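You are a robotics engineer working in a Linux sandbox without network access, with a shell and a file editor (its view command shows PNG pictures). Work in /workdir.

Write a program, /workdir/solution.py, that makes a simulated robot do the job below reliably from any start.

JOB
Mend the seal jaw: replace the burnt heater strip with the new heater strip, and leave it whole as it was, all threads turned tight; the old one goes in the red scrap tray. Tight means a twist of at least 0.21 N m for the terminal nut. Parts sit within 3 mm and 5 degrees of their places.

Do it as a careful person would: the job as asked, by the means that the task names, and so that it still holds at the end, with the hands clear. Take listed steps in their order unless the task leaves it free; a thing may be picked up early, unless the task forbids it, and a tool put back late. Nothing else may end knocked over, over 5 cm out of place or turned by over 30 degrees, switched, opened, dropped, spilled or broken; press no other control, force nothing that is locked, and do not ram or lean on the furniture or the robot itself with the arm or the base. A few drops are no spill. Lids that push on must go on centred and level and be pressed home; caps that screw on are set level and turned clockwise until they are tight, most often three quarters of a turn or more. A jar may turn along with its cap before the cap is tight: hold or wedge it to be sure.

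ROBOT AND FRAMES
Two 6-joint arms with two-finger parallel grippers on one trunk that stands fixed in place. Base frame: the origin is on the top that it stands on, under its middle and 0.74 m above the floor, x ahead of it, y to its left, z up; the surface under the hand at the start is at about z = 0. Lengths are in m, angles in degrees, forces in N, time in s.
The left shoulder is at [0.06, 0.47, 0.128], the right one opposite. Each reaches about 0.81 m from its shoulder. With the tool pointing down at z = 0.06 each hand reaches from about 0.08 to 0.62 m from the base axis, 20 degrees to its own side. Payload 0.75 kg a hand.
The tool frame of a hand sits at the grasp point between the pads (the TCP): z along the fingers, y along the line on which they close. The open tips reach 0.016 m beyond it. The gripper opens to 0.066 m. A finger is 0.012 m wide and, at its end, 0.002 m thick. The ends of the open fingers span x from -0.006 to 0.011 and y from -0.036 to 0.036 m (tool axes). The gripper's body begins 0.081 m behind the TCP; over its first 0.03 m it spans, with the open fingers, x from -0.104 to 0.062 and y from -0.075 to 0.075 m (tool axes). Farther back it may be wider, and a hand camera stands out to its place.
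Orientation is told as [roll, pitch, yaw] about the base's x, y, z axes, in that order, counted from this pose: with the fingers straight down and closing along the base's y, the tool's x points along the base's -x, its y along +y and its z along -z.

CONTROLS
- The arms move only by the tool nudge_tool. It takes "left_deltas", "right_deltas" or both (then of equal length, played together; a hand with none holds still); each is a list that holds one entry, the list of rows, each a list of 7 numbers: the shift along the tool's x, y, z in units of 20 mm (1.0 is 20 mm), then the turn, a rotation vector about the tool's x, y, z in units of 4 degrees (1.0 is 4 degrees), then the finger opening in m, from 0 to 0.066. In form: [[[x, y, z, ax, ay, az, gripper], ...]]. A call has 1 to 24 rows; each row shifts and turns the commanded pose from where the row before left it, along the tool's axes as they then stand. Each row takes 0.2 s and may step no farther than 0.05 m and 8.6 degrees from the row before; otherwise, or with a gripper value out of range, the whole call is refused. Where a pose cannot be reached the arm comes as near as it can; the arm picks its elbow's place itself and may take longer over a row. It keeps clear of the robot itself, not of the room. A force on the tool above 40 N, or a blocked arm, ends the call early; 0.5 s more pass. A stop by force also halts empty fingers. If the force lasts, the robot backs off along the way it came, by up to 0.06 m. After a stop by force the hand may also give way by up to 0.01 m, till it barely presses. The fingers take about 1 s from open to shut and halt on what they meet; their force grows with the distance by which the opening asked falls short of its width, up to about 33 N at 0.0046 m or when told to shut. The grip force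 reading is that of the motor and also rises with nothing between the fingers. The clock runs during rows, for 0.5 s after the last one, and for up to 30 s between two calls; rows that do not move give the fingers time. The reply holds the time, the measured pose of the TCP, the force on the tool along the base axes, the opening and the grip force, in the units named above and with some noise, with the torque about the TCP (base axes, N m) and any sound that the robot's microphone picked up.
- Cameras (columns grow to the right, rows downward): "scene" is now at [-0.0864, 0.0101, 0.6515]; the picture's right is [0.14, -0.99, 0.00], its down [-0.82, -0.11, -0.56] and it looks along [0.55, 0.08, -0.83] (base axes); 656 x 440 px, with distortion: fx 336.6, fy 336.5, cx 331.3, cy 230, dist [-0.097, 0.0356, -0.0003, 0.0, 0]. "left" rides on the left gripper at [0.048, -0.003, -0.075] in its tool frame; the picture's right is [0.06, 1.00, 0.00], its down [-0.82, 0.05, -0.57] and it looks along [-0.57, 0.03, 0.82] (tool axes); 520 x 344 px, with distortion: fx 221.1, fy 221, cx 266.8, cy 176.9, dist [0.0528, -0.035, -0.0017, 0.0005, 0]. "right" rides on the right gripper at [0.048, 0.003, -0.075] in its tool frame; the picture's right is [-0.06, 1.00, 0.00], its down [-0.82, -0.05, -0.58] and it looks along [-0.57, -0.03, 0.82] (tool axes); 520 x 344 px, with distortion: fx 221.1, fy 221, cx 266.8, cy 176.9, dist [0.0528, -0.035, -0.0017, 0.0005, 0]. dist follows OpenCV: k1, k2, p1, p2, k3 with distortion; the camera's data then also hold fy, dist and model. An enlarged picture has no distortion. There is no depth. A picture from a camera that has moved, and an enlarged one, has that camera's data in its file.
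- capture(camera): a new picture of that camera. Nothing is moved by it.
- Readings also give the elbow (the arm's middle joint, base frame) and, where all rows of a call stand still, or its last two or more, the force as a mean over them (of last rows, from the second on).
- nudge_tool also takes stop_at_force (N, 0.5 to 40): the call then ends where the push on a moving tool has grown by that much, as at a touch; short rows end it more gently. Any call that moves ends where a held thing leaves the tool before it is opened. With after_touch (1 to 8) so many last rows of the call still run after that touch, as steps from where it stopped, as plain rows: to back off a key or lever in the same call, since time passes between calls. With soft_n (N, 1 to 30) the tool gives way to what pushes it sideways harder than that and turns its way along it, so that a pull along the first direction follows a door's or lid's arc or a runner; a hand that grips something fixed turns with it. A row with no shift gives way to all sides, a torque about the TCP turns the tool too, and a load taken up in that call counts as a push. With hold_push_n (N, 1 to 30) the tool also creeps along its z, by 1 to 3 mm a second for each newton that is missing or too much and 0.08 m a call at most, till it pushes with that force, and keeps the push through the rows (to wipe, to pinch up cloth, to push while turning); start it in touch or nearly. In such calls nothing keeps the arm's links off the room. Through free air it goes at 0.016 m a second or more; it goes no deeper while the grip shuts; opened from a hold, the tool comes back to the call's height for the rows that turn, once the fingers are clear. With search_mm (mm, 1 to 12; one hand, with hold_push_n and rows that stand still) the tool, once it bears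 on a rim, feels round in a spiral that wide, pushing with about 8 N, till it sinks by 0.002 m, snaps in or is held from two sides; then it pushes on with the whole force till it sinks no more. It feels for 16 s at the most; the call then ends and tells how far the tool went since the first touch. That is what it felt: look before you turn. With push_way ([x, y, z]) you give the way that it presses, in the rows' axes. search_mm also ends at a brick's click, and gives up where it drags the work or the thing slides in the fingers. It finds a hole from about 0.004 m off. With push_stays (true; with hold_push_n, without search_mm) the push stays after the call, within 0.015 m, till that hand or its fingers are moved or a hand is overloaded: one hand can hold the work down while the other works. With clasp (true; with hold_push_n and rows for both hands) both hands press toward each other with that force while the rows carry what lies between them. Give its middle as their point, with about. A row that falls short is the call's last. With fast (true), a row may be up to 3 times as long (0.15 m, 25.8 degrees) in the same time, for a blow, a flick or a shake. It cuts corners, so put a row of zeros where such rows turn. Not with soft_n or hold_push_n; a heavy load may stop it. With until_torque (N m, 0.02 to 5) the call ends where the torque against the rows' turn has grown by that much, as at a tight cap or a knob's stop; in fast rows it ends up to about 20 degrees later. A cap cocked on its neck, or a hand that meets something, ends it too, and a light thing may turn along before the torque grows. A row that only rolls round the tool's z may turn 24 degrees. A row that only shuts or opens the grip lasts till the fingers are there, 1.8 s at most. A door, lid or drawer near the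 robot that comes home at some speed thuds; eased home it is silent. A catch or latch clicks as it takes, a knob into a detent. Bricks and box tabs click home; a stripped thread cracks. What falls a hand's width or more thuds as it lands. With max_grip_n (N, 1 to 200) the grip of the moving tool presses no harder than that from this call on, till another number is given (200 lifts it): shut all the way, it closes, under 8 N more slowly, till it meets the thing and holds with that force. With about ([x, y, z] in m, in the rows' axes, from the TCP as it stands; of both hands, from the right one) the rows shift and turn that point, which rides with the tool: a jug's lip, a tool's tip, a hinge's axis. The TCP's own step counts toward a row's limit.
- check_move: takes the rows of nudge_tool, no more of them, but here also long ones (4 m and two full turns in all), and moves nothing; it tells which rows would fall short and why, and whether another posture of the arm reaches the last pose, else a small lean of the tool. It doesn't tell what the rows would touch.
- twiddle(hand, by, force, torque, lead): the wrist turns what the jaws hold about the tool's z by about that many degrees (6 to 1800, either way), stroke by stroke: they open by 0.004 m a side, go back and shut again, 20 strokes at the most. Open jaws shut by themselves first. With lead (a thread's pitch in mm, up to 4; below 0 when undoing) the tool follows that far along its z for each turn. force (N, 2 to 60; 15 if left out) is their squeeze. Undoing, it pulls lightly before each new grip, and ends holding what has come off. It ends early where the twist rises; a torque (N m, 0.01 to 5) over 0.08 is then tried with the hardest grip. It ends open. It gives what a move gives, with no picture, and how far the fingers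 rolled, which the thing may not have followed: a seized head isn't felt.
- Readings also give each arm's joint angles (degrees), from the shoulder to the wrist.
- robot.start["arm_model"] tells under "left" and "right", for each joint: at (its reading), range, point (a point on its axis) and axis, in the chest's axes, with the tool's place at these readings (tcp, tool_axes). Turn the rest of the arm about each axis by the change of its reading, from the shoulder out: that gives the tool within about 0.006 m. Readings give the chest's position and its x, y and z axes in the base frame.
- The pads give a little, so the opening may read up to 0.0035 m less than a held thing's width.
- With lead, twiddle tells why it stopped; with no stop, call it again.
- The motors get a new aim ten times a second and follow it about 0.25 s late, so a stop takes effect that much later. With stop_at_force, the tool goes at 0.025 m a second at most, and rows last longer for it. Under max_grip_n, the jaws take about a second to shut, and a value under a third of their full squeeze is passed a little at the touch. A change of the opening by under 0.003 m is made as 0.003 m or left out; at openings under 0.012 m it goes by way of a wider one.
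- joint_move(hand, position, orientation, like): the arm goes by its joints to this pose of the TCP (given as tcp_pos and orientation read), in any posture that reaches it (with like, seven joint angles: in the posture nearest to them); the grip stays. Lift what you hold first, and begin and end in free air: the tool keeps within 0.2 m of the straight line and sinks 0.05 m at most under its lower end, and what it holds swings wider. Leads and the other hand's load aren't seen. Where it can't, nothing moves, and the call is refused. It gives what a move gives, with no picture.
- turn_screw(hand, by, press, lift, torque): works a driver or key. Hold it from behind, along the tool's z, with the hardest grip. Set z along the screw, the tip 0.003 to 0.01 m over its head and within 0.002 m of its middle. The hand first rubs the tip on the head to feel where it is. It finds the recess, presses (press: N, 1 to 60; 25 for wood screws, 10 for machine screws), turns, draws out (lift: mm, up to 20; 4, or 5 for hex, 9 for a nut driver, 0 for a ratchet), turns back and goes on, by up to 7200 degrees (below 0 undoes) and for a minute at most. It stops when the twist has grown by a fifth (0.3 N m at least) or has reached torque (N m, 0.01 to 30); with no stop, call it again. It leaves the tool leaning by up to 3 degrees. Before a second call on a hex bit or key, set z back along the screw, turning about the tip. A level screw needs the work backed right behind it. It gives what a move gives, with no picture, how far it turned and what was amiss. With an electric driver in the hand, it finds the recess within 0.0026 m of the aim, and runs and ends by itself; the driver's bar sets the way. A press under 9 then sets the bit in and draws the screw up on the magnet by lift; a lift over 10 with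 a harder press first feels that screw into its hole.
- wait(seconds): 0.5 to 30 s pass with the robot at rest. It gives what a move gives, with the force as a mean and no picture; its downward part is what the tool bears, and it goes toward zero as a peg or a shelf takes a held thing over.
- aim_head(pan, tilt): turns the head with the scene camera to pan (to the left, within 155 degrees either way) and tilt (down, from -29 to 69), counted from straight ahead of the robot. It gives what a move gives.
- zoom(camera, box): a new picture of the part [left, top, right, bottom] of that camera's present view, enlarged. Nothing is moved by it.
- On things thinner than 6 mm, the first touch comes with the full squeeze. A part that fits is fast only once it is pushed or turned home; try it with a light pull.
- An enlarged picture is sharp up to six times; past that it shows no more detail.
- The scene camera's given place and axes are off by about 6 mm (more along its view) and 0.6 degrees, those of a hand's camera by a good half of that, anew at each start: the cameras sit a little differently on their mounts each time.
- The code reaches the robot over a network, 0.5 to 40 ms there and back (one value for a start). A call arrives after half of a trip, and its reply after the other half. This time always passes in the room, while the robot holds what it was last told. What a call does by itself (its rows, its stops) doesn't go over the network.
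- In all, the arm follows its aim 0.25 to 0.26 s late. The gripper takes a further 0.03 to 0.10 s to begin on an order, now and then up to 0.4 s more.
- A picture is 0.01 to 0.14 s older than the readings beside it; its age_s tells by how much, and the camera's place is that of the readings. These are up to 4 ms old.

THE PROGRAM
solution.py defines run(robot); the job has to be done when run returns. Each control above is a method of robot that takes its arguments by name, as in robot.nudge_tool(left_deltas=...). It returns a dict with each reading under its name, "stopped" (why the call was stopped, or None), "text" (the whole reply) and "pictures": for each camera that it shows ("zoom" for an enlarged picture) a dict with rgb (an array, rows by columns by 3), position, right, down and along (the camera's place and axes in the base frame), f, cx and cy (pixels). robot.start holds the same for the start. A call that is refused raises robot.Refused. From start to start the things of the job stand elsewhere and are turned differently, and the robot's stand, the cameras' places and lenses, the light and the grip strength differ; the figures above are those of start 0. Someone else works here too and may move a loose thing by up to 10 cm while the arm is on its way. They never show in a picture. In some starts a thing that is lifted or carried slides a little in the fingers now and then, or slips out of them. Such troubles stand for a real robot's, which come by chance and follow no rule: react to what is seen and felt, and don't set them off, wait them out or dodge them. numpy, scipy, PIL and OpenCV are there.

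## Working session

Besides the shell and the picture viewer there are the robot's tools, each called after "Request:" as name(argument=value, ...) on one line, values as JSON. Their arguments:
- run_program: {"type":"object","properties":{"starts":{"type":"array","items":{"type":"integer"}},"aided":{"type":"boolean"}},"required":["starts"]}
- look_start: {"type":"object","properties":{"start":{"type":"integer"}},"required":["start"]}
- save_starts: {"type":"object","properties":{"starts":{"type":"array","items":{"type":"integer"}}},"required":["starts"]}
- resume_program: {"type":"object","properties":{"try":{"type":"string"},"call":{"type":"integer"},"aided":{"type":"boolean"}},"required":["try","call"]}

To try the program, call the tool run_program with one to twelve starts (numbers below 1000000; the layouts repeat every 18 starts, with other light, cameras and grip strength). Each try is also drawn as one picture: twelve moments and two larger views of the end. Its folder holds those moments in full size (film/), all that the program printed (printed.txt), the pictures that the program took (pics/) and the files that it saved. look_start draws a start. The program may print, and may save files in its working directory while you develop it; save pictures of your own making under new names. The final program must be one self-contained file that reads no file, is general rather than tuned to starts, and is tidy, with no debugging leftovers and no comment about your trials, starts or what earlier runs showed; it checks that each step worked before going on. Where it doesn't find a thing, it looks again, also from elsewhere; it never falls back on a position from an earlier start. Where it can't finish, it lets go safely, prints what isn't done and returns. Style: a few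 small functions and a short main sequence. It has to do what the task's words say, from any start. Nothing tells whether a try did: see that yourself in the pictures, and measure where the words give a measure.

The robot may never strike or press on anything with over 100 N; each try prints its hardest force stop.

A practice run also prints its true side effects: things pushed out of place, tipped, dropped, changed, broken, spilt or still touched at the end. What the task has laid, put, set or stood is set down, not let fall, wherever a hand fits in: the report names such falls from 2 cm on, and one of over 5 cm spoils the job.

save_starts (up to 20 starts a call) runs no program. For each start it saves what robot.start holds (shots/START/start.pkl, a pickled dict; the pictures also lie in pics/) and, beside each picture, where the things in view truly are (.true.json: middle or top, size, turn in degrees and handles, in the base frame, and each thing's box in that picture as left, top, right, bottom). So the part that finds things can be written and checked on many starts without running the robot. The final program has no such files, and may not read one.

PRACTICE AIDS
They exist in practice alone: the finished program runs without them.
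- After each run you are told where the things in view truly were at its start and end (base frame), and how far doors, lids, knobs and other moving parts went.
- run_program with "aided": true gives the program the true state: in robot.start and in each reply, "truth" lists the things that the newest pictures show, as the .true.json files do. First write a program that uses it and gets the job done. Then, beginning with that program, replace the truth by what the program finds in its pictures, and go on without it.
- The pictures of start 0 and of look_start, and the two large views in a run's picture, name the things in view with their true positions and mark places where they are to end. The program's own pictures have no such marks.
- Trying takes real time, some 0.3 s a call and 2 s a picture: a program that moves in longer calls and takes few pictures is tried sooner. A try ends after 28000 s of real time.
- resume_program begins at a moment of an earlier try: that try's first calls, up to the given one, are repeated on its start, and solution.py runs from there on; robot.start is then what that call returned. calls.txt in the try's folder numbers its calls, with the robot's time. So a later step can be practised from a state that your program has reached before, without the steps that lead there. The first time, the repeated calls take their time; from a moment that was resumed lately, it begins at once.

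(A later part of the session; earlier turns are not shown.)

```bash
cd /workdir; cat dev/job.py
```

```text
# ---------------------------------------------------------------- the things on the bench

STUD, TIP, CARRY = 100, 74, 88
PITCH, TURNS, STROKE, TIGHT = 1.0, 6, 165, 0.36
TABLE = ground(350, 550, 0, 5) + (300, 0, 0)


class Thing:
    """A thing with its believed place; a part also has a seat on the jaw and a way to be held."""

    def __init__(self, name, shape, width=0, hold=0, seat=(0, 0, 0), seated=True):
        self.name, self.shape, self.width, self.hold, self.seat = name, shape, width, hold, pose(seat)
        self.round, self.seated, self.place = seat[1] != 0, seated, None
        self.undone, self.fast, self.taken = 0, False, False

    def turn(self, by):
        self.undone, self.place = self.undone + by, raised(self.place, by * PITCH / 360)


class Bench:
    def __init__(self, robot):
        self.robot, self.arms = robot, [Arm(robot, side) for side in ("left", "right")]
        self.jaw, self.tray = Thing("jaw", BASE), Thing("scrap tray", TRAY, seated=False)
        self.burnt = Thing("burnt strip", BURNT, 14, 16, (0, 0, 36))
        self.new = Thing("new strip", STRIP, 14, 16, (0, 0, 36), seated=False)
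        self.stack = [Thing("cover", COVER, 19.4, 28, (0, 0, 36)), Thing("frame", FRAME, 44, 17, (0, 0, 46))]
        for name, shape, width, z in (("bush", BUSH, 17.6, 54), ("nut", NUT, 29.7, 66)):
            self.stack += [Thing(f"{end} {name}", shape, width, 18, (0, y, z)) for end, y in (("right", -STUD), ("left", STUD))]
        self.things = [self.jaw, self.tray, self.burnt, self.new] + self.stack
        self.clutter = np.zeros(TABLE.shape[:2], np.uint8)

    def shapes(self, *but):
        for arm in self.arms:
            if arm.load and not arm.load.seated:
                arm.load.place = arm.tool @ arm.held
        return [(t.shape, t.place) for t in self.things if t.place is not None and t not in but]

    def seat(self, part):
        return raised(self.jaw.place @ part.seat, part.undone * PITCH / 360)


# ---------------------------------------------------------------- choosing grips and places

def hand_pose(at, yaw):
    return pose(at, (0, 0, yaw)) @ DOWN


def grips(arm, part):
    """Hand poses in the part's frame that close across its middle, the most upright first."""
    leans = [(0, a) for a in range(8 if part.round else 1)] + [(-a * arm.sign, 0) for a in (4, 8, 12, 16, 20)]
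    return [pose((0, 0, part.hold - 16 + norm(lean) / 12), (*lean, 0)) @ hand_pose((0, 0, 16), -90 * arm.sign)
            for lean in leans]


def facing(arm, part, place):
    """The same place of a symmetric part, counted so that the hand's camera is on the arm's own side."""
    yaw = yaw_of(place)
    wanted = 0 if part.round else (yaw - 30 * arm.sign + 90) % 180 - 90 + 30 * arm.sign
    return place @ pose(turn=(0, 0, wanted - yaw))


def wrists(arm, part, grip, place):
    """Where the wrist is while the part lies at that place, and while it is carried over it."""
    low = carry(facing(arm, part, place) @ grip, WRIST)
    return np.array([low, low + (0, 0, CARRY - place[2, 3])])


def choose_grip(bench, part, *places):
    """The arm and the most upright grip that serve all these places, or None."""
    ways = [(k, -arm.room(wrists(arm, part, grip, places[-1])).min(), arm, grip)
            for arm in bench.arms for k, grip in enumerate(grips(arm, part))
            if all(arm.room(wrists(arm, part, grip, T)).min() > 0 for T in places)]
    return min(ways, key=lambda way: way[:2])[2:] if ways else None


def stamp(image, shape, place, origin, margin=0):
    """Marks a thing's footprint on a map of the table."""
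    cells = (carry(place, edge_points(shape)) - origin)[:, 1::-1] / 5
    footprint = cv2.convexHull(cells.round().astype(np.int32))
    cv2.polylines(image, [footprint], True, 1, 1 + 2 * margin // 5)
    return cv2.fillConvexPoly(image, footprint, 1)


def free_spot(bench, part, *ways):
    """A free place on the table, near the part's seat, that these arms reach with these grips."""
    taken, spots = bench.clutter | (TABLE[..., 0] < 70), []
    for thing in bench.things:
        if thing is bench.jaw or not thing.seated and thing is not part:
            stamp(taken, thing.shape, thing.place, TABLE[0, 0], 25 if thing.width else 35)
    wish = carry(bench.jaw.place, (-40 * part.round, 2 * part.seat[1, 3], 0))
    for yaw in (0,) if part.round else (0, -30, 30, -60, 60, 90):
        turn = pose(turn=(0, 0, yaw))
        free = cv2.dilate(taken, stamp(np.zeros((53, 53), np.uint8), part.shape, turn, (-130, -130, 0))) == 0
        for arm, grip in ways:
            free &= arm.room(TABLE[:, :, None] + wrists(arm, part, grip, turn)).min(-1) > 12
        cost = np.where(free, norm(TABLE - wish, axis=-1) + abs(yaw), np.inf)
        spots.append((cost.min(), pose(TABLE.reshape(-1, 3)[cost.argmin()]) @ turn))
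    cost, spot = min(spots, key=lambda pair: pair[0])
    if np.isinf(cost):
        raise Trouble(f"there is no room to lay down the {part.name}")
    return spot


# ---------------------------------------------------------------- getting about

def safe_height(arm):
    """The height of the grasp point at which the fingers and what they hold pass over the jaw."""
    if not arm.load:
        return CARRY + 28
    return CARRY + arm.tool[2, 3] - carry(arm.tool @ arm.held, edge_points(arm.load.shape))[:, 2].min()


def travel(arm, goal):
    """Up to a safe height, over, and down to the goal."""
    start = arm.tool
    top = max(safe_height(arm), min(start[2, 3], goal[2, 3]))
    ways = [raised(T, top - T[2, 3]) for T in (start, goal) if T[2, 3] < top - 3]
    arm.move(*ways, goal)


def withdraw(arm):
    aside = hand_pose((250, 360 * arm.sign, 250), 0)
    if norm(gap(arm.tool, aside)) > 40:
        travel(arm, aside)


# ---------------------------------------------------------------- looking with the head

def overview(bench, pan=0):
    """A picture of the head's camera, with both arms out of the way."""
    for arm in bench.arms:
        withdraw(arm)
    bench.robot.aim_head(pan=pan, tilt=58)
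    return View(bench.robot.capture(camera="scene")["pictures"]["scene"])


def confirm(bench, view, sought, others, guess):
    """Fits things near a guessed place to the head's picture, enlarged; returns their place or None."""
    points = np.vstack([carry(guess @ T, edge_points(shape)) for shape, T in sought])
    if view.shows(points).mean() < 0.7:
        return None
    at = view.pixels(points)
    margin = 22 + 0.25 * np.ptp(at, axis=0).max()
    frame = np.clip([at.min(0) - margin, at.max(0) + margin], 0, view.rgb.shape[1::-1]).astype(int).ravel().tolist()
    close = View(bench.robot.zoom(camera="scene", box=frame)["pictures"]["zoom"])
    sought = [(shape, guess @ T) for shape, T in sought]
    x, share, left = fit([close], sought, others, guess, spread(5, 5, 0.3, 0.5, 0.5, 2.5))
    DEBUG(None, "scene", [close], [sought, others], guess, x, share, left)
    return view.told @ guess @ pose((*x[:2], 0), (0, 0, x[5])) if share > SEEN else None


def spot(bench, view, thing):
    """The thing's place in the head's picture: where it was, on its seat, or anywhere on the table."""
    eye = inv(view.told)
    others = [(shape, eye @ T) for shape, T in bench.shapes(thing)]
    sought = [(t.shape, t.seat) for t in bench.things if t.seated] if thing is bench.jaw else [(thing.shape, pose())]
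    known = bench.seat(thing) if thing.place is None and thing.taken else thing.place
    if known is not None and confirm(bench, view, sought, others, eye @ known) is not None:
        return known
    for guess in scan(view, sought, others, eye @ pose((280, 0, 0)), 480, (0,) if thing.round else range(-90, 90, 5))[:6]:
        place = confirm(bench, view, sought, others, guess)
        if place is not None:
            return place
    return None


def survey(bench):
    """Finds the jaw once and all loose things anew, turning the head where one is missing."""
    missing = [t for t in bench.things if not t.seated or t is bench.jaw and t.place is None]
    for pan in (0, 30, -30):
        view = overview(bench, pan)
        for thing in missing[:]:
            place = spot(bench, view, thing)
            note("spot", thing.name, None if place is None else (place[:3, 3], yaw_of(place)))
            if place is not None:
                missing.remove(thing)
                thing.place = place
                thing.seated = norm(gap(place, bench.seat(thing))) < 1
                for part in bench.things if thing is bench.jaw else ():
                    part.place = bench.seat(part) if part.seated else None
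            elif thing is bench.jaw:
                break
        if not missing:
            return map_clutter(bench, view)
    raise Trouble(f"the {missing[0].name} is not to be seen")


def map_clutter(bench, view):
    """Marks, with a margin, where the picture shows something else than the bare table or the known things."""
    eye = inv(view.told)
    points = carry(eye, TABLE)
    image = top_view(view, points, [(shape, eye @ T) for shape, T in bench.shapes()])
    image = np.nan_to_num(image - np.nanmedian(image, axis=(0, 1)))
    odd = (image[..., 0] < -0.8) | (norm(image[..., 1:], axis=-1) > 0.09)
    odd |= ~view.shows(points.reshape(-1, 3)).reshape(odd.shape)
    odd = cv2.erode(odd.astype(np.uint8), np.ones((5, 5)))
    bench.clutter = cv2.dilate(odd, cv2.getStructuringElement(cv2.MORPH_ELLIPSE, (23, 23)))


# ---------------------------------------------------------------- looking with a hand

def marks(thing, place):
    """The points of a thing that tell most about its place."""
    return carry(place, [(0, y, 8) for y in ((0,) if thing.round else (-90, 0, 90))])


def see_jaw(bench, arm, part, views=None):
    """Corrects the arm's errors by a look at the jaw round the part's seat; an empty hand remembers them."""
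    seat, fixed = bench.seat(part), [t for t in bench.things if t.seated]
    views = views or arm.pictures(*marks(part, seat))
    seen = arm.sight(views, [(t.shape, t.place) for t in fixed], bench.shapes(*fixed), seat[:3, 3]) is not None
    if seen and not arm.load:
        arm.lessons[part.seat[1, 3]] = arm.error, arm.doubt
    return seen


def see_loose(bench, arm, thing, slack):
    """Looks at a thing that lies flat within slack (mm) of its believed place, and corrects that place."""
    loose = spread(slack, slack, 0.3, 1.5, 1.5, 0.01 if thing.round else slack / 3)
    views = arm.pictures(*marks(thing, thing.place))
    motion = arm.sight(views, [(thing.shape, thing.place)], bench.shapes(thing), thing.place[:3, 3], loose)
    if motion is not None:
        seen = motion @ thing.place
        thing.place = pose((*seen[:2, 3], thing.place[2, 3]), (0, 0, yaw_of(seen)))
    return motion is not None


def see_held(bench, arm):
    """Corrects the held part's pose in the hand by a look at it."""
    part = arm.load
    views, others = arm.pictures(*marks(part, arm.tool @ arm.held)), bench.shapes(part)
    snug = spread(0.2, 1, 1, *((0.5, 0.2, 0.01) if part.round else (1, 0.2, 0.4)))
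    near, far = (arm.match(views, [(part.shape, part.place)], others, part.place, doubt)
                 for doubt in (snug, snug + spread(0, 4, 3, 5, 0, 0)))
    x, share, _ = far if far[1] > near[1] + 0.04 else near
    if share > SEEN:
        arm.held = arm.held @ pose(x[:3], x[3:])
    return share > SEEN


def see_seated(bench, arm, part):
    """Measures where on the jaw a part has come to lie."""
    views = arm.pictures(*marks(part, part.place))
    see_jaw(bench, arm, part, views)
    doubt = spread(1, 1.5, 0.3, 0.1, 0.1, 0.01 if part.round else 0.5)
    x, share, _ = arm.match(views, [(part.shape, part.place)], bench.shapes(part), part.place, doubt)
    part.place = part.place @ pose(x[:3], x[3:])
    return share > SEEN and norm(x) < 4


# ---------------------------------------------------------------- the nuts

def holds(arm):
    """Pulls lightly; tells whether the nut in the fingers is on its thread."""
    before = arm.tool
    if arm.move(raised(before, 11), free=False)[2] < 6:
        note("pull free", gap(before, arm.tool))
        return False
    note("pull", gap(before, arm.tool))
    arm.move(before, free=False)
    note("back", gap(before, arm.tool))
    return True


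def stroke(arm, nut, way, **options):
    """Grips the nut afresh and turns it one stroke (way 1 undoes); tells whether the stroke ran to its end."""
    back = rolled(raised(arm.sent, way * PITCH * STROKE / 360), -way * STROKE)
    if not arm.send([nut.width + 12] + back + [0], max_grip_n=200 if way > 0 else 18):
        raise Trouble(f"the hand cannot turn round the {nut.name}")
    start = arm.tool
    whole = arm.send(back[-3::-1], **options)
    nut.turn(gap(start, arm.tool)[5])
    arm.held[2, 3] = (inv(arm.tool) @ nut.place)[2, 3]
    note("stroke", round(nut.undone), round(arm.opening, 1), gap(nut.place, arm.tool)[:3], arm.reply[arm.side + "_wrist_torque"][2])
    return whole


def unscrew(arm, nut):
    """Turns the nut off its stud and keeps hold of it."""
    if arm.sign > 0:
        arm.send(rolled(arm.sent, STROKE))
    for _ in range(360 * (TURNS + 3) // STROKE):
        if not stroke(arm, nut, 1):
            break
        if nut.undone > 360 * (TURNS - 0.4) and not holds(arm):
            nut.undone, nut.seated = 360 * TURNS, False
            arm.move(raised(arm.tool, 10), free=False)
            if arm.sign > 0:
                arm.send(rolled(arm.sent, -STROKE))
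            return
    raise Trouble(f"the {nut.name} does not come off")


def twist(arm):
    """Turns the hand a little clockwise and returns the torque against that."""
    arm.send([arm.sent @ pose(turn=(0, 0, 4))] * 3)
    return arm.reply[arm.side + "_wrist_torque"][2]


def tighten(arm, nut, goal):
    """Turns the nut in small steps with the hardest grip; returns the greatest torque beyond the wrist's friction."""
    arm.send([nut.width + 12])
    arm.settle(goal)
    friction, most = max(twist(arm), 0.03), 0
    arm.send([0], max_grip_n=200)
    for _ in range(20):
        most = max(most, twist(arm) - friction)
        note("twist", friction, arm.reply[arm.side + "_wrist_torque"][2], arm.q[5], arm.opening)
        if most > TIGHT:
            break
    return most


def screw_on(arm, nut, goal):
    """Starts the held nut on its thread, runs it down and tightens it."""
    for _ in range(3):
        arm.settle(raised(goal, 7), 0.6)
        feel_down(arm, goal)
        arm.send(rolled(arm.sent, -STROKE))
        if holds(arm):
            break
        arm.send(rolled(arm.sent, STROKE))
    else:
        raise Trouble(f"the {nut.name} does not take its thread")
    nut.seated, nut.place = True, goal @ arm.held
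    nut.turn(-STROKE)
    for _ in range(360 * (TURNS + 2) // STROKE):
        if not stroke(arm, nut, -1, until_torque=0.15):
            goal = nut.place @ inv(arm.held)
            torque = tighten(arm, nut, goal)
            if torque > 0.8 * TIGHT:
                nut.fast = nut.undone < 300
                print(f"{nut.name}: {torque:.2f} N m")
                return
            arm.send([nut.width + 12])
            arm.settle(goal @ pose(turn=(0, 0, STROKE)))
    raise Trouble(f"the {nut.name} does not get tight")


# ---------------------------------------------------------------- taking and setting down

def approach(bench, arm, part, grip):
    """Brings the open fingers round the part, looking at it on the way down."""
    for other in bench.arms:
        if other is not arm:
            withdraw(other)
    arm.grip = min(part.width + 16, 66)
    part.place = facing(arm, part, part.place)
    travel(arm, raised(part.place @ grip, 45))
    for height, slack in ((16, 7), (0, 1)):
        if not (see_jaw(bench, arm, part) if part.seated else see_loose(bench, arm, part, slack)):
            arm.doubt = arm.doubt + DOUBT * (0.5 if part.seated else 0.1)
            raise Trouble(f"the {part.name} is not where it was")
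        arm.move(raised(part.place @ grip, height))
    arm.settle(part.place @ grip)
    if part.hold == 16:
        arm.move(raised(part.place @ grip, -4), free=False)
        note("touch", gap(part.place @ grip, arm.tool))


def lift(arm):
    """Lifts the gripped part, pulling harder where it drags; tells whether it came free."""
    top = raised(arm.tool, safe_height(arm) - arm.tool[2, 3])
    for pull in (0, 4, 8):
        miss = arm.move(top, step=12, free=False, push=-pull)
        note("lift", pull, miss, arm.opening)
        if miss[2] < 4:
            return True
    return False


def take(bench, arm, part, grip):
    """Grips the part, frees it from the jaw if it is there, and lifts it."""
    approach(bench, arm, part, grip)
    arm.load, part.fast, part.taken = part, False, True
    arm.held = pose((inv(arm.tool) @ part.place @ grip)[:3, 3] * (1, 0, 1)) @ inv(grip)
    if part.seated and part.shape is NUT:
        unscrew(arm, part)
    else:
        t0 = arm.tool
        arm.send([0], max_grip_n=200)
        note("shut", part.name, arm.opening, arm.held[:3, 3], gap(t0, arm.tool)[:3])
    low, seated, part.seated = arm.tool, part.seated, False
    if not lift(arm):
        arm.move(low, step=12, free=False, push=5)
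        release(arm, part.place)
        part.seated = seated
        raise Trouble(f"the {part.name} is stuck")
    if seated and not part.round:
        see_held(bench, arm)


def fetch(bench, part, target):
    """Takes the part with an arm that can bring it to the target, handing it over on the table if need be."""
    way = choose_grip(bench, part, part.place, target) or hand_over(bench, part, target)
    note("fetch", part.name, way[0].side, turn_of(way[1] @ DOWN))
    take(bench, way[0], part, way[1])
    return way[0]


def hand_over(bench, part, target):
    """Lays the part where an arm that reaches the target can take it; returns that arm and its grip."""
    first, second = (choose_grip(bench, part, place) for place in (part.place, target))
    if not (first and second):
        raise Trouble(f"the {part.name} or its goal is out of reach")
    place = free_spot(bench, part, first, second)
    take(bench, first[0], part, first[1])
    lay_down(bench, first[0], place)
    return second


def release(arm, place):
    """Opens the fingers and rises clear of the part."""
    part, arm.load = arm.load, None
    part.place = place
    arm.send([min(part.width + 16, 66)])
    arm.move(raised(arm.tool, 36))


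def lay_down(bench, arm, place=None):
    """Sets the held part down at a place, or else on a free spot."""
    part = arm.load
    place = facing(arm, part, free_spot(bench, part, (arm, inv(arm.held))) if place is None else place)
    stamp(bench.clutter, part.shape, place, TABLE[0, 0], 25)
    travel(arm, raised(place @ inv(arm.held), 25))
    see_held(bench, arm)
    miss = arm.move(raised(place @ inv(arm.held), -3), step=8, free=False)
    note("down", part.name, place[:3, 3], yaw_of(place), miss, arm.opening)
    if miss[2] < -8:
        raise Trouble(f"something lies where the {part.name} was to go")
    release(arm, place)
    if not see_loose(bench, arm, part, 2):
        raise Trouble(f"the {part.name} is not seen where it was laid")


def feel_down(arm, goal):
    """Lowers the held part to a hand pose; where it rests on a rim, lets the robot feel for the hole."""
    arm.move(goal, step=3, free=False, push=3)
    note("   feel", gap(goal, arm.tool))
    if arm.tool[2, 3] - goal[2, 3] > 1.5:
        if arm.send([arm.sent], hold_push_n=6, search_mm=5):
            arm.regain()
        note("   search", gap(goal, arm.tool))
    return arm.tool[2, 3] - goal[2, 3] < 1.5


def line_up(bench, arm):
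    """Brings the held part over its seat and looks at both; returns the seat as the hand faces it."""
    part = arm.load
    seat = facing(arm, part, bench.seat(part))
    arm.error, arm.doubt = arm.lessons.get(part.seat[1, 3], (arm.error, arm.doubt))
    travel(arm, raised(seat @ inv(arm.held), CARRY - seat[2, 3]))
    if part.shape is NUT and arm.sign > 0:
        arm.send(rolled(arm.sent, STROKE))
        seat = seat @ pose(turn=(0, 0, STROKE))
    if not see_held(bench, arm):
        raise Trouble(f"the {part.name} is not seen in the fingers")
    if not see_jaw(bench, arm, part) and part.seat[1, 3] not in arm.lessons:
        raise Trouble("the jaw is not seen")
    note("held", arm.held[:3, 3], turn_of(arm.held @ DOWN))
    return seat


def fit_on(bench, arm):
    """Puts the held part on its seat and checks it there."""
    part, seat = arm.load, line_up(bench, arm)
    goal = seat @ inv(arm.held)
    if part.shape is NUT:
        screw_on(arm, part, goal)
        return release(arm, part.place)
    rim = 10 if part.shape is COVER else TIP - seat[2, 3]
    arm.settle(raised(goal, rim + 5), 0.6)
    note("above", gap(raised(goal, rim + 5), arm.tool))
    if not (feel_down(arm, raised(goal, rim - 3)) and feel_down(arm, goal)):
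        raise Trouble(f"the {part.name} does not go down on its seat")
    release(arm, seat)
    part.seated = part.shape is not COVER
    if not (see_jaw(bench, arm, part) if part.seated else see_seated(bench, arm, part)):
        raise Trouble(f"the {part.name} is not seen on its seat")
    note("seated", gap(seat, part.place))
    part.seated, part.fast = True, abs((inv(seat) @ part.place)[0, 3]) < 0.9


# ---------------------------------------------------------------- the steps of the job

def prepare(bench):
    for arm in bench.arms:
        arm.regain()
        withdraw(arm)
        for lower in (0, 60, 50):
            arm.move(raised(arm.tool, -lower))
            if arm.calibrate():
                break


def bring_near(bench, part):
    if not choose_grip(bench, part, part.place, bench.seat(part)):
        hand_over(bench, part, bench.seat(part))


def take_off(bench, part):
    if part.seated:
        lay_down(bench, fetch(bench, part, bench.seat(part)))


def scrap(bench, part):
    bed = raised(bench.tray.place, 4)
    if part.seated or (abs(carry(inv(bed) @ part.place, edge_points(part.shape))).max(0) > (51, 136, 14)).any():
        arm = fetch(bench, part, bed)
        travel(arm, raised(facing(arm, part, bed) @ inv(arm.held), 70))
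        if not see_loose(bench, arm, bench.tray, 7):
            raise Trouble("the scrap tray is not where it was")
        lay_down(bench, arm, raised(bench.tray.place, 4))


def put_on(bench, part):
    for _ in range(3):
        if not part.fast:
            fit_on(bench, fetch(bench, part, bench.seat(part)))
    if part.shape is NUT and not part.fast:
        raise Trouble(f"the {part.name} binds before it is down")


def clear_hands(bench):
    """Lays down whatever is held, and takes the open hands out of the way."""
    for arm in bench.arms:
        if arm.load and arm.load.seated:
            release(arm, arm.load.place)
        elif arm.load:
            lay_down(bench, arm)
        if arm.grip < 1:
            arm.send([min(arm.opening + 16, 66)])
        withdraw(arm)


def persist(bench, step, *part):
    """Does a step; after a mishap it clears the hands, looks round and tries again."""
    for attempt in range(5):
        try:
            if attempt:
                clear_hands(bench)
                survey(bench)
            step(bench, *part)
            checkpoint(bench, step.__name__ + " " + "".join(p.name for p in part))
            return True
        except (Trouble, bench.robot.Refused) as trouble:
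            note("TROUBLE", SPY.calls, trouble)
            print(f"Mishap: {trouble}.")
    return False


def steps(bench):
    """What is to be done, in order: words, step and the part it concerns."""
    off = [(f"take off the {part.name}", take_off, part) for part in [bench.stack[k] for k in (5, 3, 4, 2, 1, 0)]]
    return [("check the hands' cameras", prepare), ("find the things", survey), *off[:4],
            ("bring the new strip within reach", bring_near, bench.new), *off[4:],
            ("put the burnt strip in the scrap tray", scrap, bench.burnt),
            *[(f"put on the {part.name}", put_on, part) for part in [bench.new] + bench.stack]]
```

```bash
cd /workdir; cat dev/arm.py dev/geo.py dev/shapes.py dev/parts.py dev/main.py build.sh
```

```text
# ---------------------------------------------------------------- an arm with its camera

DOWN = pose(turn=(0, 180, 0))
JOINTS, WRIST = [0, 1, 3, 4, 5, 6], (0, 0, -200)
DOUBT = spread(0.8, 0.7, 0.7, 2, 2, 3, 0.5, 0.5, 9, 9, 3, 1.2, 1.2, 0.6)


def rolled(T, by):
    """Hand poses from T on that turn the last joint, counterclockwise as seen from above, and pause."""
    n = int(abs(by) / 23.9) + 1
    return [T @ pose(turn=(0, 0, -by * min(k / n, 1))) for k in range(n + 2)]


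class Trouble(Exception):
    """A step did not work."""


class Arm:
    """Moves in spite of joint friction, and learns from sightings how far its readings are off."""

    def __init__(self, robot, side):
        self.robot, self.side, self.sign = robot, side, 1 if side == "left" else -1
        model, chest = robot.start["arm_model"][side], np.array(robot.start["chest position"])
        self.rest, self.range = np.array(model["at"])[JOINTS], np.array(model["range"])[JOINTS]
        self.axes = unit(np.array(model["axis"])[JOINTS])
        self.points = (np.array(model["point"])[JOINTS] + chest) * 1000
        self.zero = pose((np.array(model["tcp"]) + chest) * 1000)
        self.zero[:3, :3] = Rotation.from_matrix(np.array(model["tool_axes"]).T).as_matrix()
        self.lag = np.array([[-0.12, -2.0, -0.8, 0.0, -0.1, -0.18], [0.12, -0.4, 0.0, 0.28, 0.25, 0.18]])
        self.error, self.doubt, self.offset, self.lessons = np.zeros(14), DOUBT, np.zeros(3), {}
        self.note(robot.start)
        self.sent, self.grip = self.read, 66.0
        self.load, self.held = None, None
        self.lens = View(robot.start["pictures"][side])
        self.mount = self.told_mount = inv(self.read) @ self.lens.told

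    def chain(self, q):
        """The tool's pose at these joint angles, its Jacobian, and the weight on shoulder and elbow."""
        T, axes, points = np.eye(4), [], []
        for axis, point, angle in zip(self.axes, self.points, q - self.rest):
            axes.append(T[:3, :3] @ axis)
            points.append(carry(T, point))
            T = T @ pose(point, axis * angle) @ pose(-point)
        T = T @ self.zero
        J = np.c_[np.cross(axes, T[:3, 3] - points) * np.pi / 180, axes].T
        return T, J, J[2, 1:3] / 8

    def true(self, q):
        """The tool's true pose at these readings, and how it depends on the errors.

        The errors are six joint offsets, two sags, a shift of the arm's foot and one of its tool.
        """
        load = self.chain(q)[2]
        T, J, _ = self.chain(q + self.error[:6] + np.r_[0, self.error[6:8] * load, 0, 0, 0])
        T = pose(self.error[8:11]) @ T @ pose(self.error[11:])
        return T, np.c_[J, J[:, 1:3] * load, np.eye(6, 3), np.eye(6, 3) @ T[:3, :3]]

    def solve(self, goal, q, model):
        """The joint angles near q at which the model gives this pose; None if there are none."""
        for _ in range(25):
            T, J = model(q)[:2]
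            step = np.linalg.lstsq(J[:, :6], gap(T, goal), rcond=1e-6)[0]
            q = q + step * min(1, 15 / (abs(step).max() + 1e-9))
            if abs(step).max() < 0.005:
                return q
        return None

    def room(self, wrist):
        """The margin with which the wrist can be at these points: not stretched, folded or swung toward the mast."""
        out = wrist - self.offset - self.points[1]
        swing = out @ (0.975, 0.22 * self.sign, 0)
        return np.min([594 - norm(out, axis=-1), norm(out[..., :2], axis=-1) - 178, swing - 6], axis=0)

    @property
    def tool(self):
        return self.true(self.q)[0]

    def note(self, reply):
        self.reply, self.opening = reply, reply[self.side + "_opening"] * 1000
        turn = Rotation.from_euler("xyz", reply[self.side + "_orientation"], degrees=True)
        self.read = pose(np.array(reply[self.side + "_tcp_pos"]) * 1000, turn.as_rotvec(degrees=True)) @ DOWN
        q = np.array(reply[self.side + "_joint angles"])[JOINTS]
        exact = self.solve(self.read, q, self.chain)
        self.q = q if exact is None else exact

    def send(self, aims, **options):
        """Commands poses and finger openings, one a row; tells whether all rows ran."""
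        for k in range(0, len(aims), 24):
            rows = []
            for aim in aims[k:k + 24]:
                aim, self.grip = (self.sent, aim) if np.isscalar(aim) else (aim, self.grip)
                step, self.sent = inv(self.sent) @ aim, aim
                rows.append(np.r_[step[:3, 3] / 20, turn_of(step) / 4, self.grip / 1000].round(7).tolist())
            self.note(self.robot.nudge_tool(**{self.side + "_deltas": [rows]}, **options))
            stopped = self.reply["stopped"] or "out of reach" in self.reply["text"]
            if stopped:
                DEBUG_STOP(self)
                self.regain()
            if self.load and self.grip == 0 and self.opening < 0.7 * self.load.width:
                part, self.load = self.load, None
                part.place, part.seated = None, False
                raise Trouble(f"the {part.name} is not in the fingers")
            if stopped:
                return False
        return True

    def aim(self, q, way=0.0):
        """The pose to command so that the joints, moving that way (-1 to 1 each), come to rest at q."""
        lag = self.lag * [1, 0.3 + 0.7 * abs(self.chain(q)[2][0]), 1, 1, 1, 1]
        return self.chain(q + lag.mean(0) + way * (lag[1] - lag[0]) / 2)[0]

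    def regain(self):
        """After a move that the robot ended by itself, makes the commanded pose a known one again."""
        self.sent = self.aim(self.q)
        angles = Rotation.from_matrix((self.sent @ DOWN)[:3, :3]).as_euler("xyz", degrees=True)
        try:
            self.note(self.robot.joint_move(hand=self.side, position=(self.sent[:3, 3] / 1000).tolist(),
                                            orientation=angles.tolist(), like=self.reply[self.side + "_joint angles"]))
        except self.robot.Refused:
            note("regain refused")
            self.sent = self.read

    def line(self, start, goal, step, ease):
        """Poses along a straight line, turning the way that keeps the last joint in its range."""
        shift = goal[:3, 3] - start[:3, 3]
        yaw = np.diff([(yaw_of(T) + 60 * self.sign + 180) % 360 for T in (start, goal)])[0]
        lean = gap(pose(turn=(0, 0, yaw)) @ start, goal)[3:]
        n = int(max(norm(shift) / step, (abs(yaw) + norm(lean)) / 6.5)) + 1
        parts = list(np.arange(1, n) / n) + [1 - 0.3 / n] * ease + [1]
        self.drift(norm(shift) / 100 + abs(yaw) / 90)
        return [shifted(shifted(start, np.r_[shift, 0, 0, yaw] * k), np.r_[0, 0, 0, lean] * k) for k in parts]

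    def move(self, *goals, step=30, free=True, push=0):
        """Goes straight through true poses, each joint told to lead by its friction; returns what is missing."""
        q, aims = self.q, []
        bend = np.r_[0, -0.105 * push * self.chain(q)[2], 0, 0, 0]
        for start, goal in zip((self.tool,) + goals, goals):
            first = q
            for via in self.line(start, goal, step, goal is goals[-1]):
                before, q = q, self.solve(via, q, self.true)
                if q is None:
                    raise Trouble("a place is out of reach")
                way = np.tanh((q - before) / (norm(q - before) + 1e-9) * norm(q - first) / 0.06)
                aims.append(self.aim(q + bend, way))
        if not self.send(aims + aims[-1:] + [self.aim(q + bend)]):
            raise Trouble(f"the {self.side} arm was stopped on its way")
        if free:
            short = 0.25 * np.clip(q - self.q, -0.6, 0.6) * (abs(way) > 0.8)
            self.lag = self.lag + short * np.where([way < 0, way > 0], 1, 0.4)
        return gap(self.tool, goals[-1])

    def drift(self, amount):
        """The errors are less well known after the posture has changed."""
        self.doubt = self.doubt + spread(*[0.2] * 6, *[0] * 5, 0.3, 0.3, 0.1) * amount

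    def settle(self, goal, within=0.7):
        for _ in range(4):
            miss = gap(self.tool, goal)
            if norm(miss[:2]) < within and abs(miss[2]) < 1.5 * within and norm(miss[3:]) < within:
                break
            self.move(goal)

    def picture(self, box=None):
        reply = self.robot.zoom(camera=self.side, box=box) if box else self.robot.capture(camera=self.side)
        view = View(next(iter(reply["pictures"].values())))
        q = self.solve(view.told @ inv(self.told_mount), self.q, self.chain)
        self.q = self.q if q is None else q
        return view

    def pictures(self, *points):
        """The hand camera's whole view, and enlarged ones round those of the points that it shows."""
        views, size = [self.picture()], np.array(self.lens.rgb.shape[1::-1])
        for point in carry(inv(self.tool @ self.mount), points):
            if self.lens.shows(point, 12):
                half = np.clip(45 * self.lens.f[0] / norm(point), 45, 110) * np.array([1.2, 0.8])
                middle = np.clip(self.lens.pixels(point), half, size - half)
                views.append(self.picture(np.r_[middle - half, middle + half].astype(int).tolist()))
        return views

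    def calibrate(self):
        """Finds where the camera sits on the hand from where it sees the fingertips."""
        views = [self.picture(), self.picture([150, 90, 380, 242])]
        hand = inv(self.mount)
        x, share, _ = fit(views, [(fingers(self.opening, "finger"), hand)], [], hand, spread(3, 3, 3, 0.3, 0.3, 0.3))
        note("calibrate", self.side, x, share)
        if share > 0.7:
            self.mount = inv(hand @ pose(x[:3], x[3:]))
        return share > 0.7

    def match(self, views, sought, others, pivot, doubt):
        """Fits things, given in the base frame, to pictures of the hand's camera."""
        to_camera = inv(self.tool @ self.mount)
        others = others + [(fingers(self.opening), self.tool)]
        seen = [[(shape, to_camera @ T) for shape, T in group] for group in (sought, others)]
        x, share, left = fit(views, *seen, to_camera @ pivot, doubt)
        DEBUG(self, "fit", views, seen, to_camera @ pivot, x, share, left)
        return x, share, left

    def sight(self, views, sought, others, near, loose=np.zeros((6, 6))):
        """Corrects the arm's errors by a look at things whose own place has the doubt loose.

        Returns the motion that corrects their place, or None if they are not seen there.
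        """
        tool, H = self.true(self.q)
        H = np.block([[np.eye(3), np.cross(near - tool[:3, 3], np.eye(3)).T * -np.pi / 180],
                      [np.zeros((3, 3)), np.eye(3)]]) @ -H
        doubt = H @ self.doubt @ H.T + loose + spread(0.2, 0.2, 0.3, 0.3, 0.3, 0.1)
        x, share, left = self.match(views, sought, others, pose(near), doubt)
        if share < SEEN:
            return None
        gain, own = self.doubt @ H.T @ inv(doubt), loose @ inv(doubt) @ x
        self.error = self.error + gain @ x
        self.doubt = self.doubt - gain @ (doubt - left) @ gain.T
        self.offset = carry(self.tool, WRIST) - carry(self.read, WRIST)
        return pose(near + own[:3], own[3:]) @ pose(-near)

import cv2
import numpy as np
from scipy.spatial import ConvexHull
from scipy.spatial.transform import Rotation

inv, norm = np.linalg.inv, np.linalg.norm

# ---------------------------------------------------------------- poses (4 x 4, in mm)


def pose(at=(0, 0, 0), turn=(0, 0, 0)):
    """The pose with this origin and this rotation vector (degrees)."""
    T = np.eye(4)
    T[:3, :3] = Rotation.from_rotvec(np.array(turn, float), degrees=True).as_matrix()
    T[:3, 3] = at
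    return T


def turn_of(T):
    return Rotation.from_matrix(T[:3, :3]).as_rotvec(degrees=True)


def yaw_of(T):
    return np.degrees(np.arctan2(-T[0, 1], T[1, 1]))


def carry(T, points):
    return np.asarray(points) @ T[:3, :3].T + T[:3, 3]


def unit(v):
    return v / (np.linalg.norm(v, axis=-1, keepdims=True) + 1e-12)


def gap(A, B):
    """Shift and turn, in base axes, that take pose A to pose B."""
    return np.r_[B[:3, 3] - A[:3, 3], turn_of(B @ inv(A))]


def shifted(T, by):
    """Pose T shifted in base axes and, with six numbers, turned about its own origin."""
    return pose(T[:3, 3] + by[:3], by[3:] if len(by) > 3 else (0, 0, 0)) @ pose(-T[:3, 3]) @ T


def raised(T, by):
    return pose((0, 0, by)) @ T


def spread(*sigmas):
    return np.diag(np.array(sigmas, float) ** 2)


# ---------------------------------------------------------------- shapes of the things

PAINTS = dict(table=(140, 150, 138), plate=(62, 66, 76), body=(135, 135, 135), rubber=(145, 62, 50),
              frame=(52, 51, 53), shade=(16, 16, 16), ridge=(185, 140, 85), flange=(130, 96, 58),
              brass=(160, 122, 28), hole=(50, 36, 10), ceramic=(205, 200, 185), steel=(165, 165, 170),
              mica=(235, 222, 190), soot=(58, 54, 50), tarnish=(66, 50, 26),
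              tray=(170, 45, 45), finger=(30, 30, 30), unknown=(1, 1, 1))
PAINT = {name: k for k, name in enumerate(PAINTS)}


class Solid:
    """A convex piece of one colour: its bounding planes and points along its edges."""

    def __init__(self, corners, paint):
        corners = np.array(corners, float)
        self.paint = PAINT[paint]
        planes = ConvexHull(corners).equations
        self.planes = planes[np.unique(planes.round(4) + 0.0, axis=0, return_index=True)[1]]
        on = (abs(corners @ self.planes[:, :3].T + self.planes[:, 3]) < 1e-3).astype(int)
        points, ways = [], []
        for a, b in zip(*np.nonzero(np.triu(on @ on.T >= 2, 1))):
            n = int(np.ceil(norm(corners[b] - corners[a]) / 2))
            points += [corners[a] + (corners[b] - corners[a]) * (k + 0.5) / n for k in range(n)]
            ways += [(corners[b] - corners[a]) / n] * n
        self.points, self.ways = np.array(points), np.array(ways)


def box(x, y, z, paint):
    """A box; x and y are half sizes or (from, to)."""
    x, y = [(-v, v) if np.isscalar(v) else v for v in (x, y)]
    return Solid([(a, b, c) for a in x for b in y for c in z], paint)


def disc(radius, z, paint, y=0, top=None):
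    """An upright cylinder, or a cone that narrows to the radius top."""
    turns = np.arange(24) * np.pi / 12
    return Solid([(r * np.cos(a), y + r * np.sin(a), h) for a in turns
                  for r, h in zip((radius, top or radius), z)], paint)


def edge_points(shape):
    return np.vstack([solid.points for solid in shape])


def fingers(opening, paint="unknown"):
    tip = [(x, y, 16) for x in (-1, 9) for y in (0, 1.4)] + [(x, y, -30) for x in (-17.7, 18.5) for y in (4.7, 21)]
    root = [(x, y, z) for x, z in ((-20, -22), (22, -22), (-30, -60), (26, -60)) for y in (4, 60)]
    if paint == "unknown":
        tip = [(x + np.sign(x - 4), y + (1 if y in (1.4, 21) else -0.7), z + 1) for x, y, z in tip]
    return [Solid([(x, side * (opening / 2 + y), z) for x, y, z in corners], colour)
            for side in (-1, 1) for corners, colour in ((tip, paint), (root, "unknown"))]


def strip(middle, ends, underside):
    return [box(7, 86, (underside, 3.7), middle)] + [solid for y in (-100, 100) for solid in (
        box(11, (y - 14, y + 14), (0, 10), ends), disc(3.6, (9, 10.02), "hole", y))]


BASE = [box(35, 135, (0, 5.7), "plate"), box(11.9, 157, (0, 6), "plate"),
        box(23, 125, (5.7, 31.6), "body"), box(22, 124, (31.6, 36), "rubber")]
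BASE += [solid for y in (-1, 1) for solid in (disc(4.7, (6, 9), "steel", 147 * y), disc(3, (36, 72.6), "steel", 100 * y))]
STRIP, BURNT = strip("mica", "brass", 3), strip("soot", "tarnish", 0)
COVER = [box(18, 84, (0, 10), "flange"), box(10, 83.6, (10, 20.8), "flange"), box(9.8, 83.4, (20, 21), "ridge")]
FRAME = [box(x, 85, (0, 8), "frame") for x in ((-22, -11), (11, 22))]
FRAME += [solid for y in (-1, 1) for solid in (box(22, (85 * y, 122 * y), (0, 8), "frame"), disc(3.8, (7, 8.02), "shade", 100 * y))]
BUSH = [disc(9, (0, 12), "ceramic"), disc(3.6, (11, 12.02), "hole")]
NUT = [disc(8.7, (0, 5), "brass"), disc(15, (5, 15), "brass"), disc(3.3, (14, 15.02), "hole")]
TRAY = [box(53, 138, (0, 4), "tray")] + [box(x, 138, (0, 30), "tray") for x in ((-53, -50), (50, 53))]
TRAY += [box(53, y, (0, 30), "tray") for y in ((-138, -135), (135, 138))]


def run(robot):
    robot = SPY.setup(robot)
    bench = Bench(robot)
    to_do = steps(bench)
    while to_do and persist(bench, *to_do[0][1:]):
        to_do.pop(0)
    persist(bench, clear_hands)
    print("Not done: " + "; ".join(step[0] for step in to_do) if to_do else "The seal jaw is mended.")
    DEBUG_END()
#!/bin/bash
# usage: build.sh main.py  -> dev build with logging
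cd /workdir/dev; cat geo.py shapes.py parts.py vision.py arm.py job.py dbg.py devlog.py "$@" > ../solution.py
```

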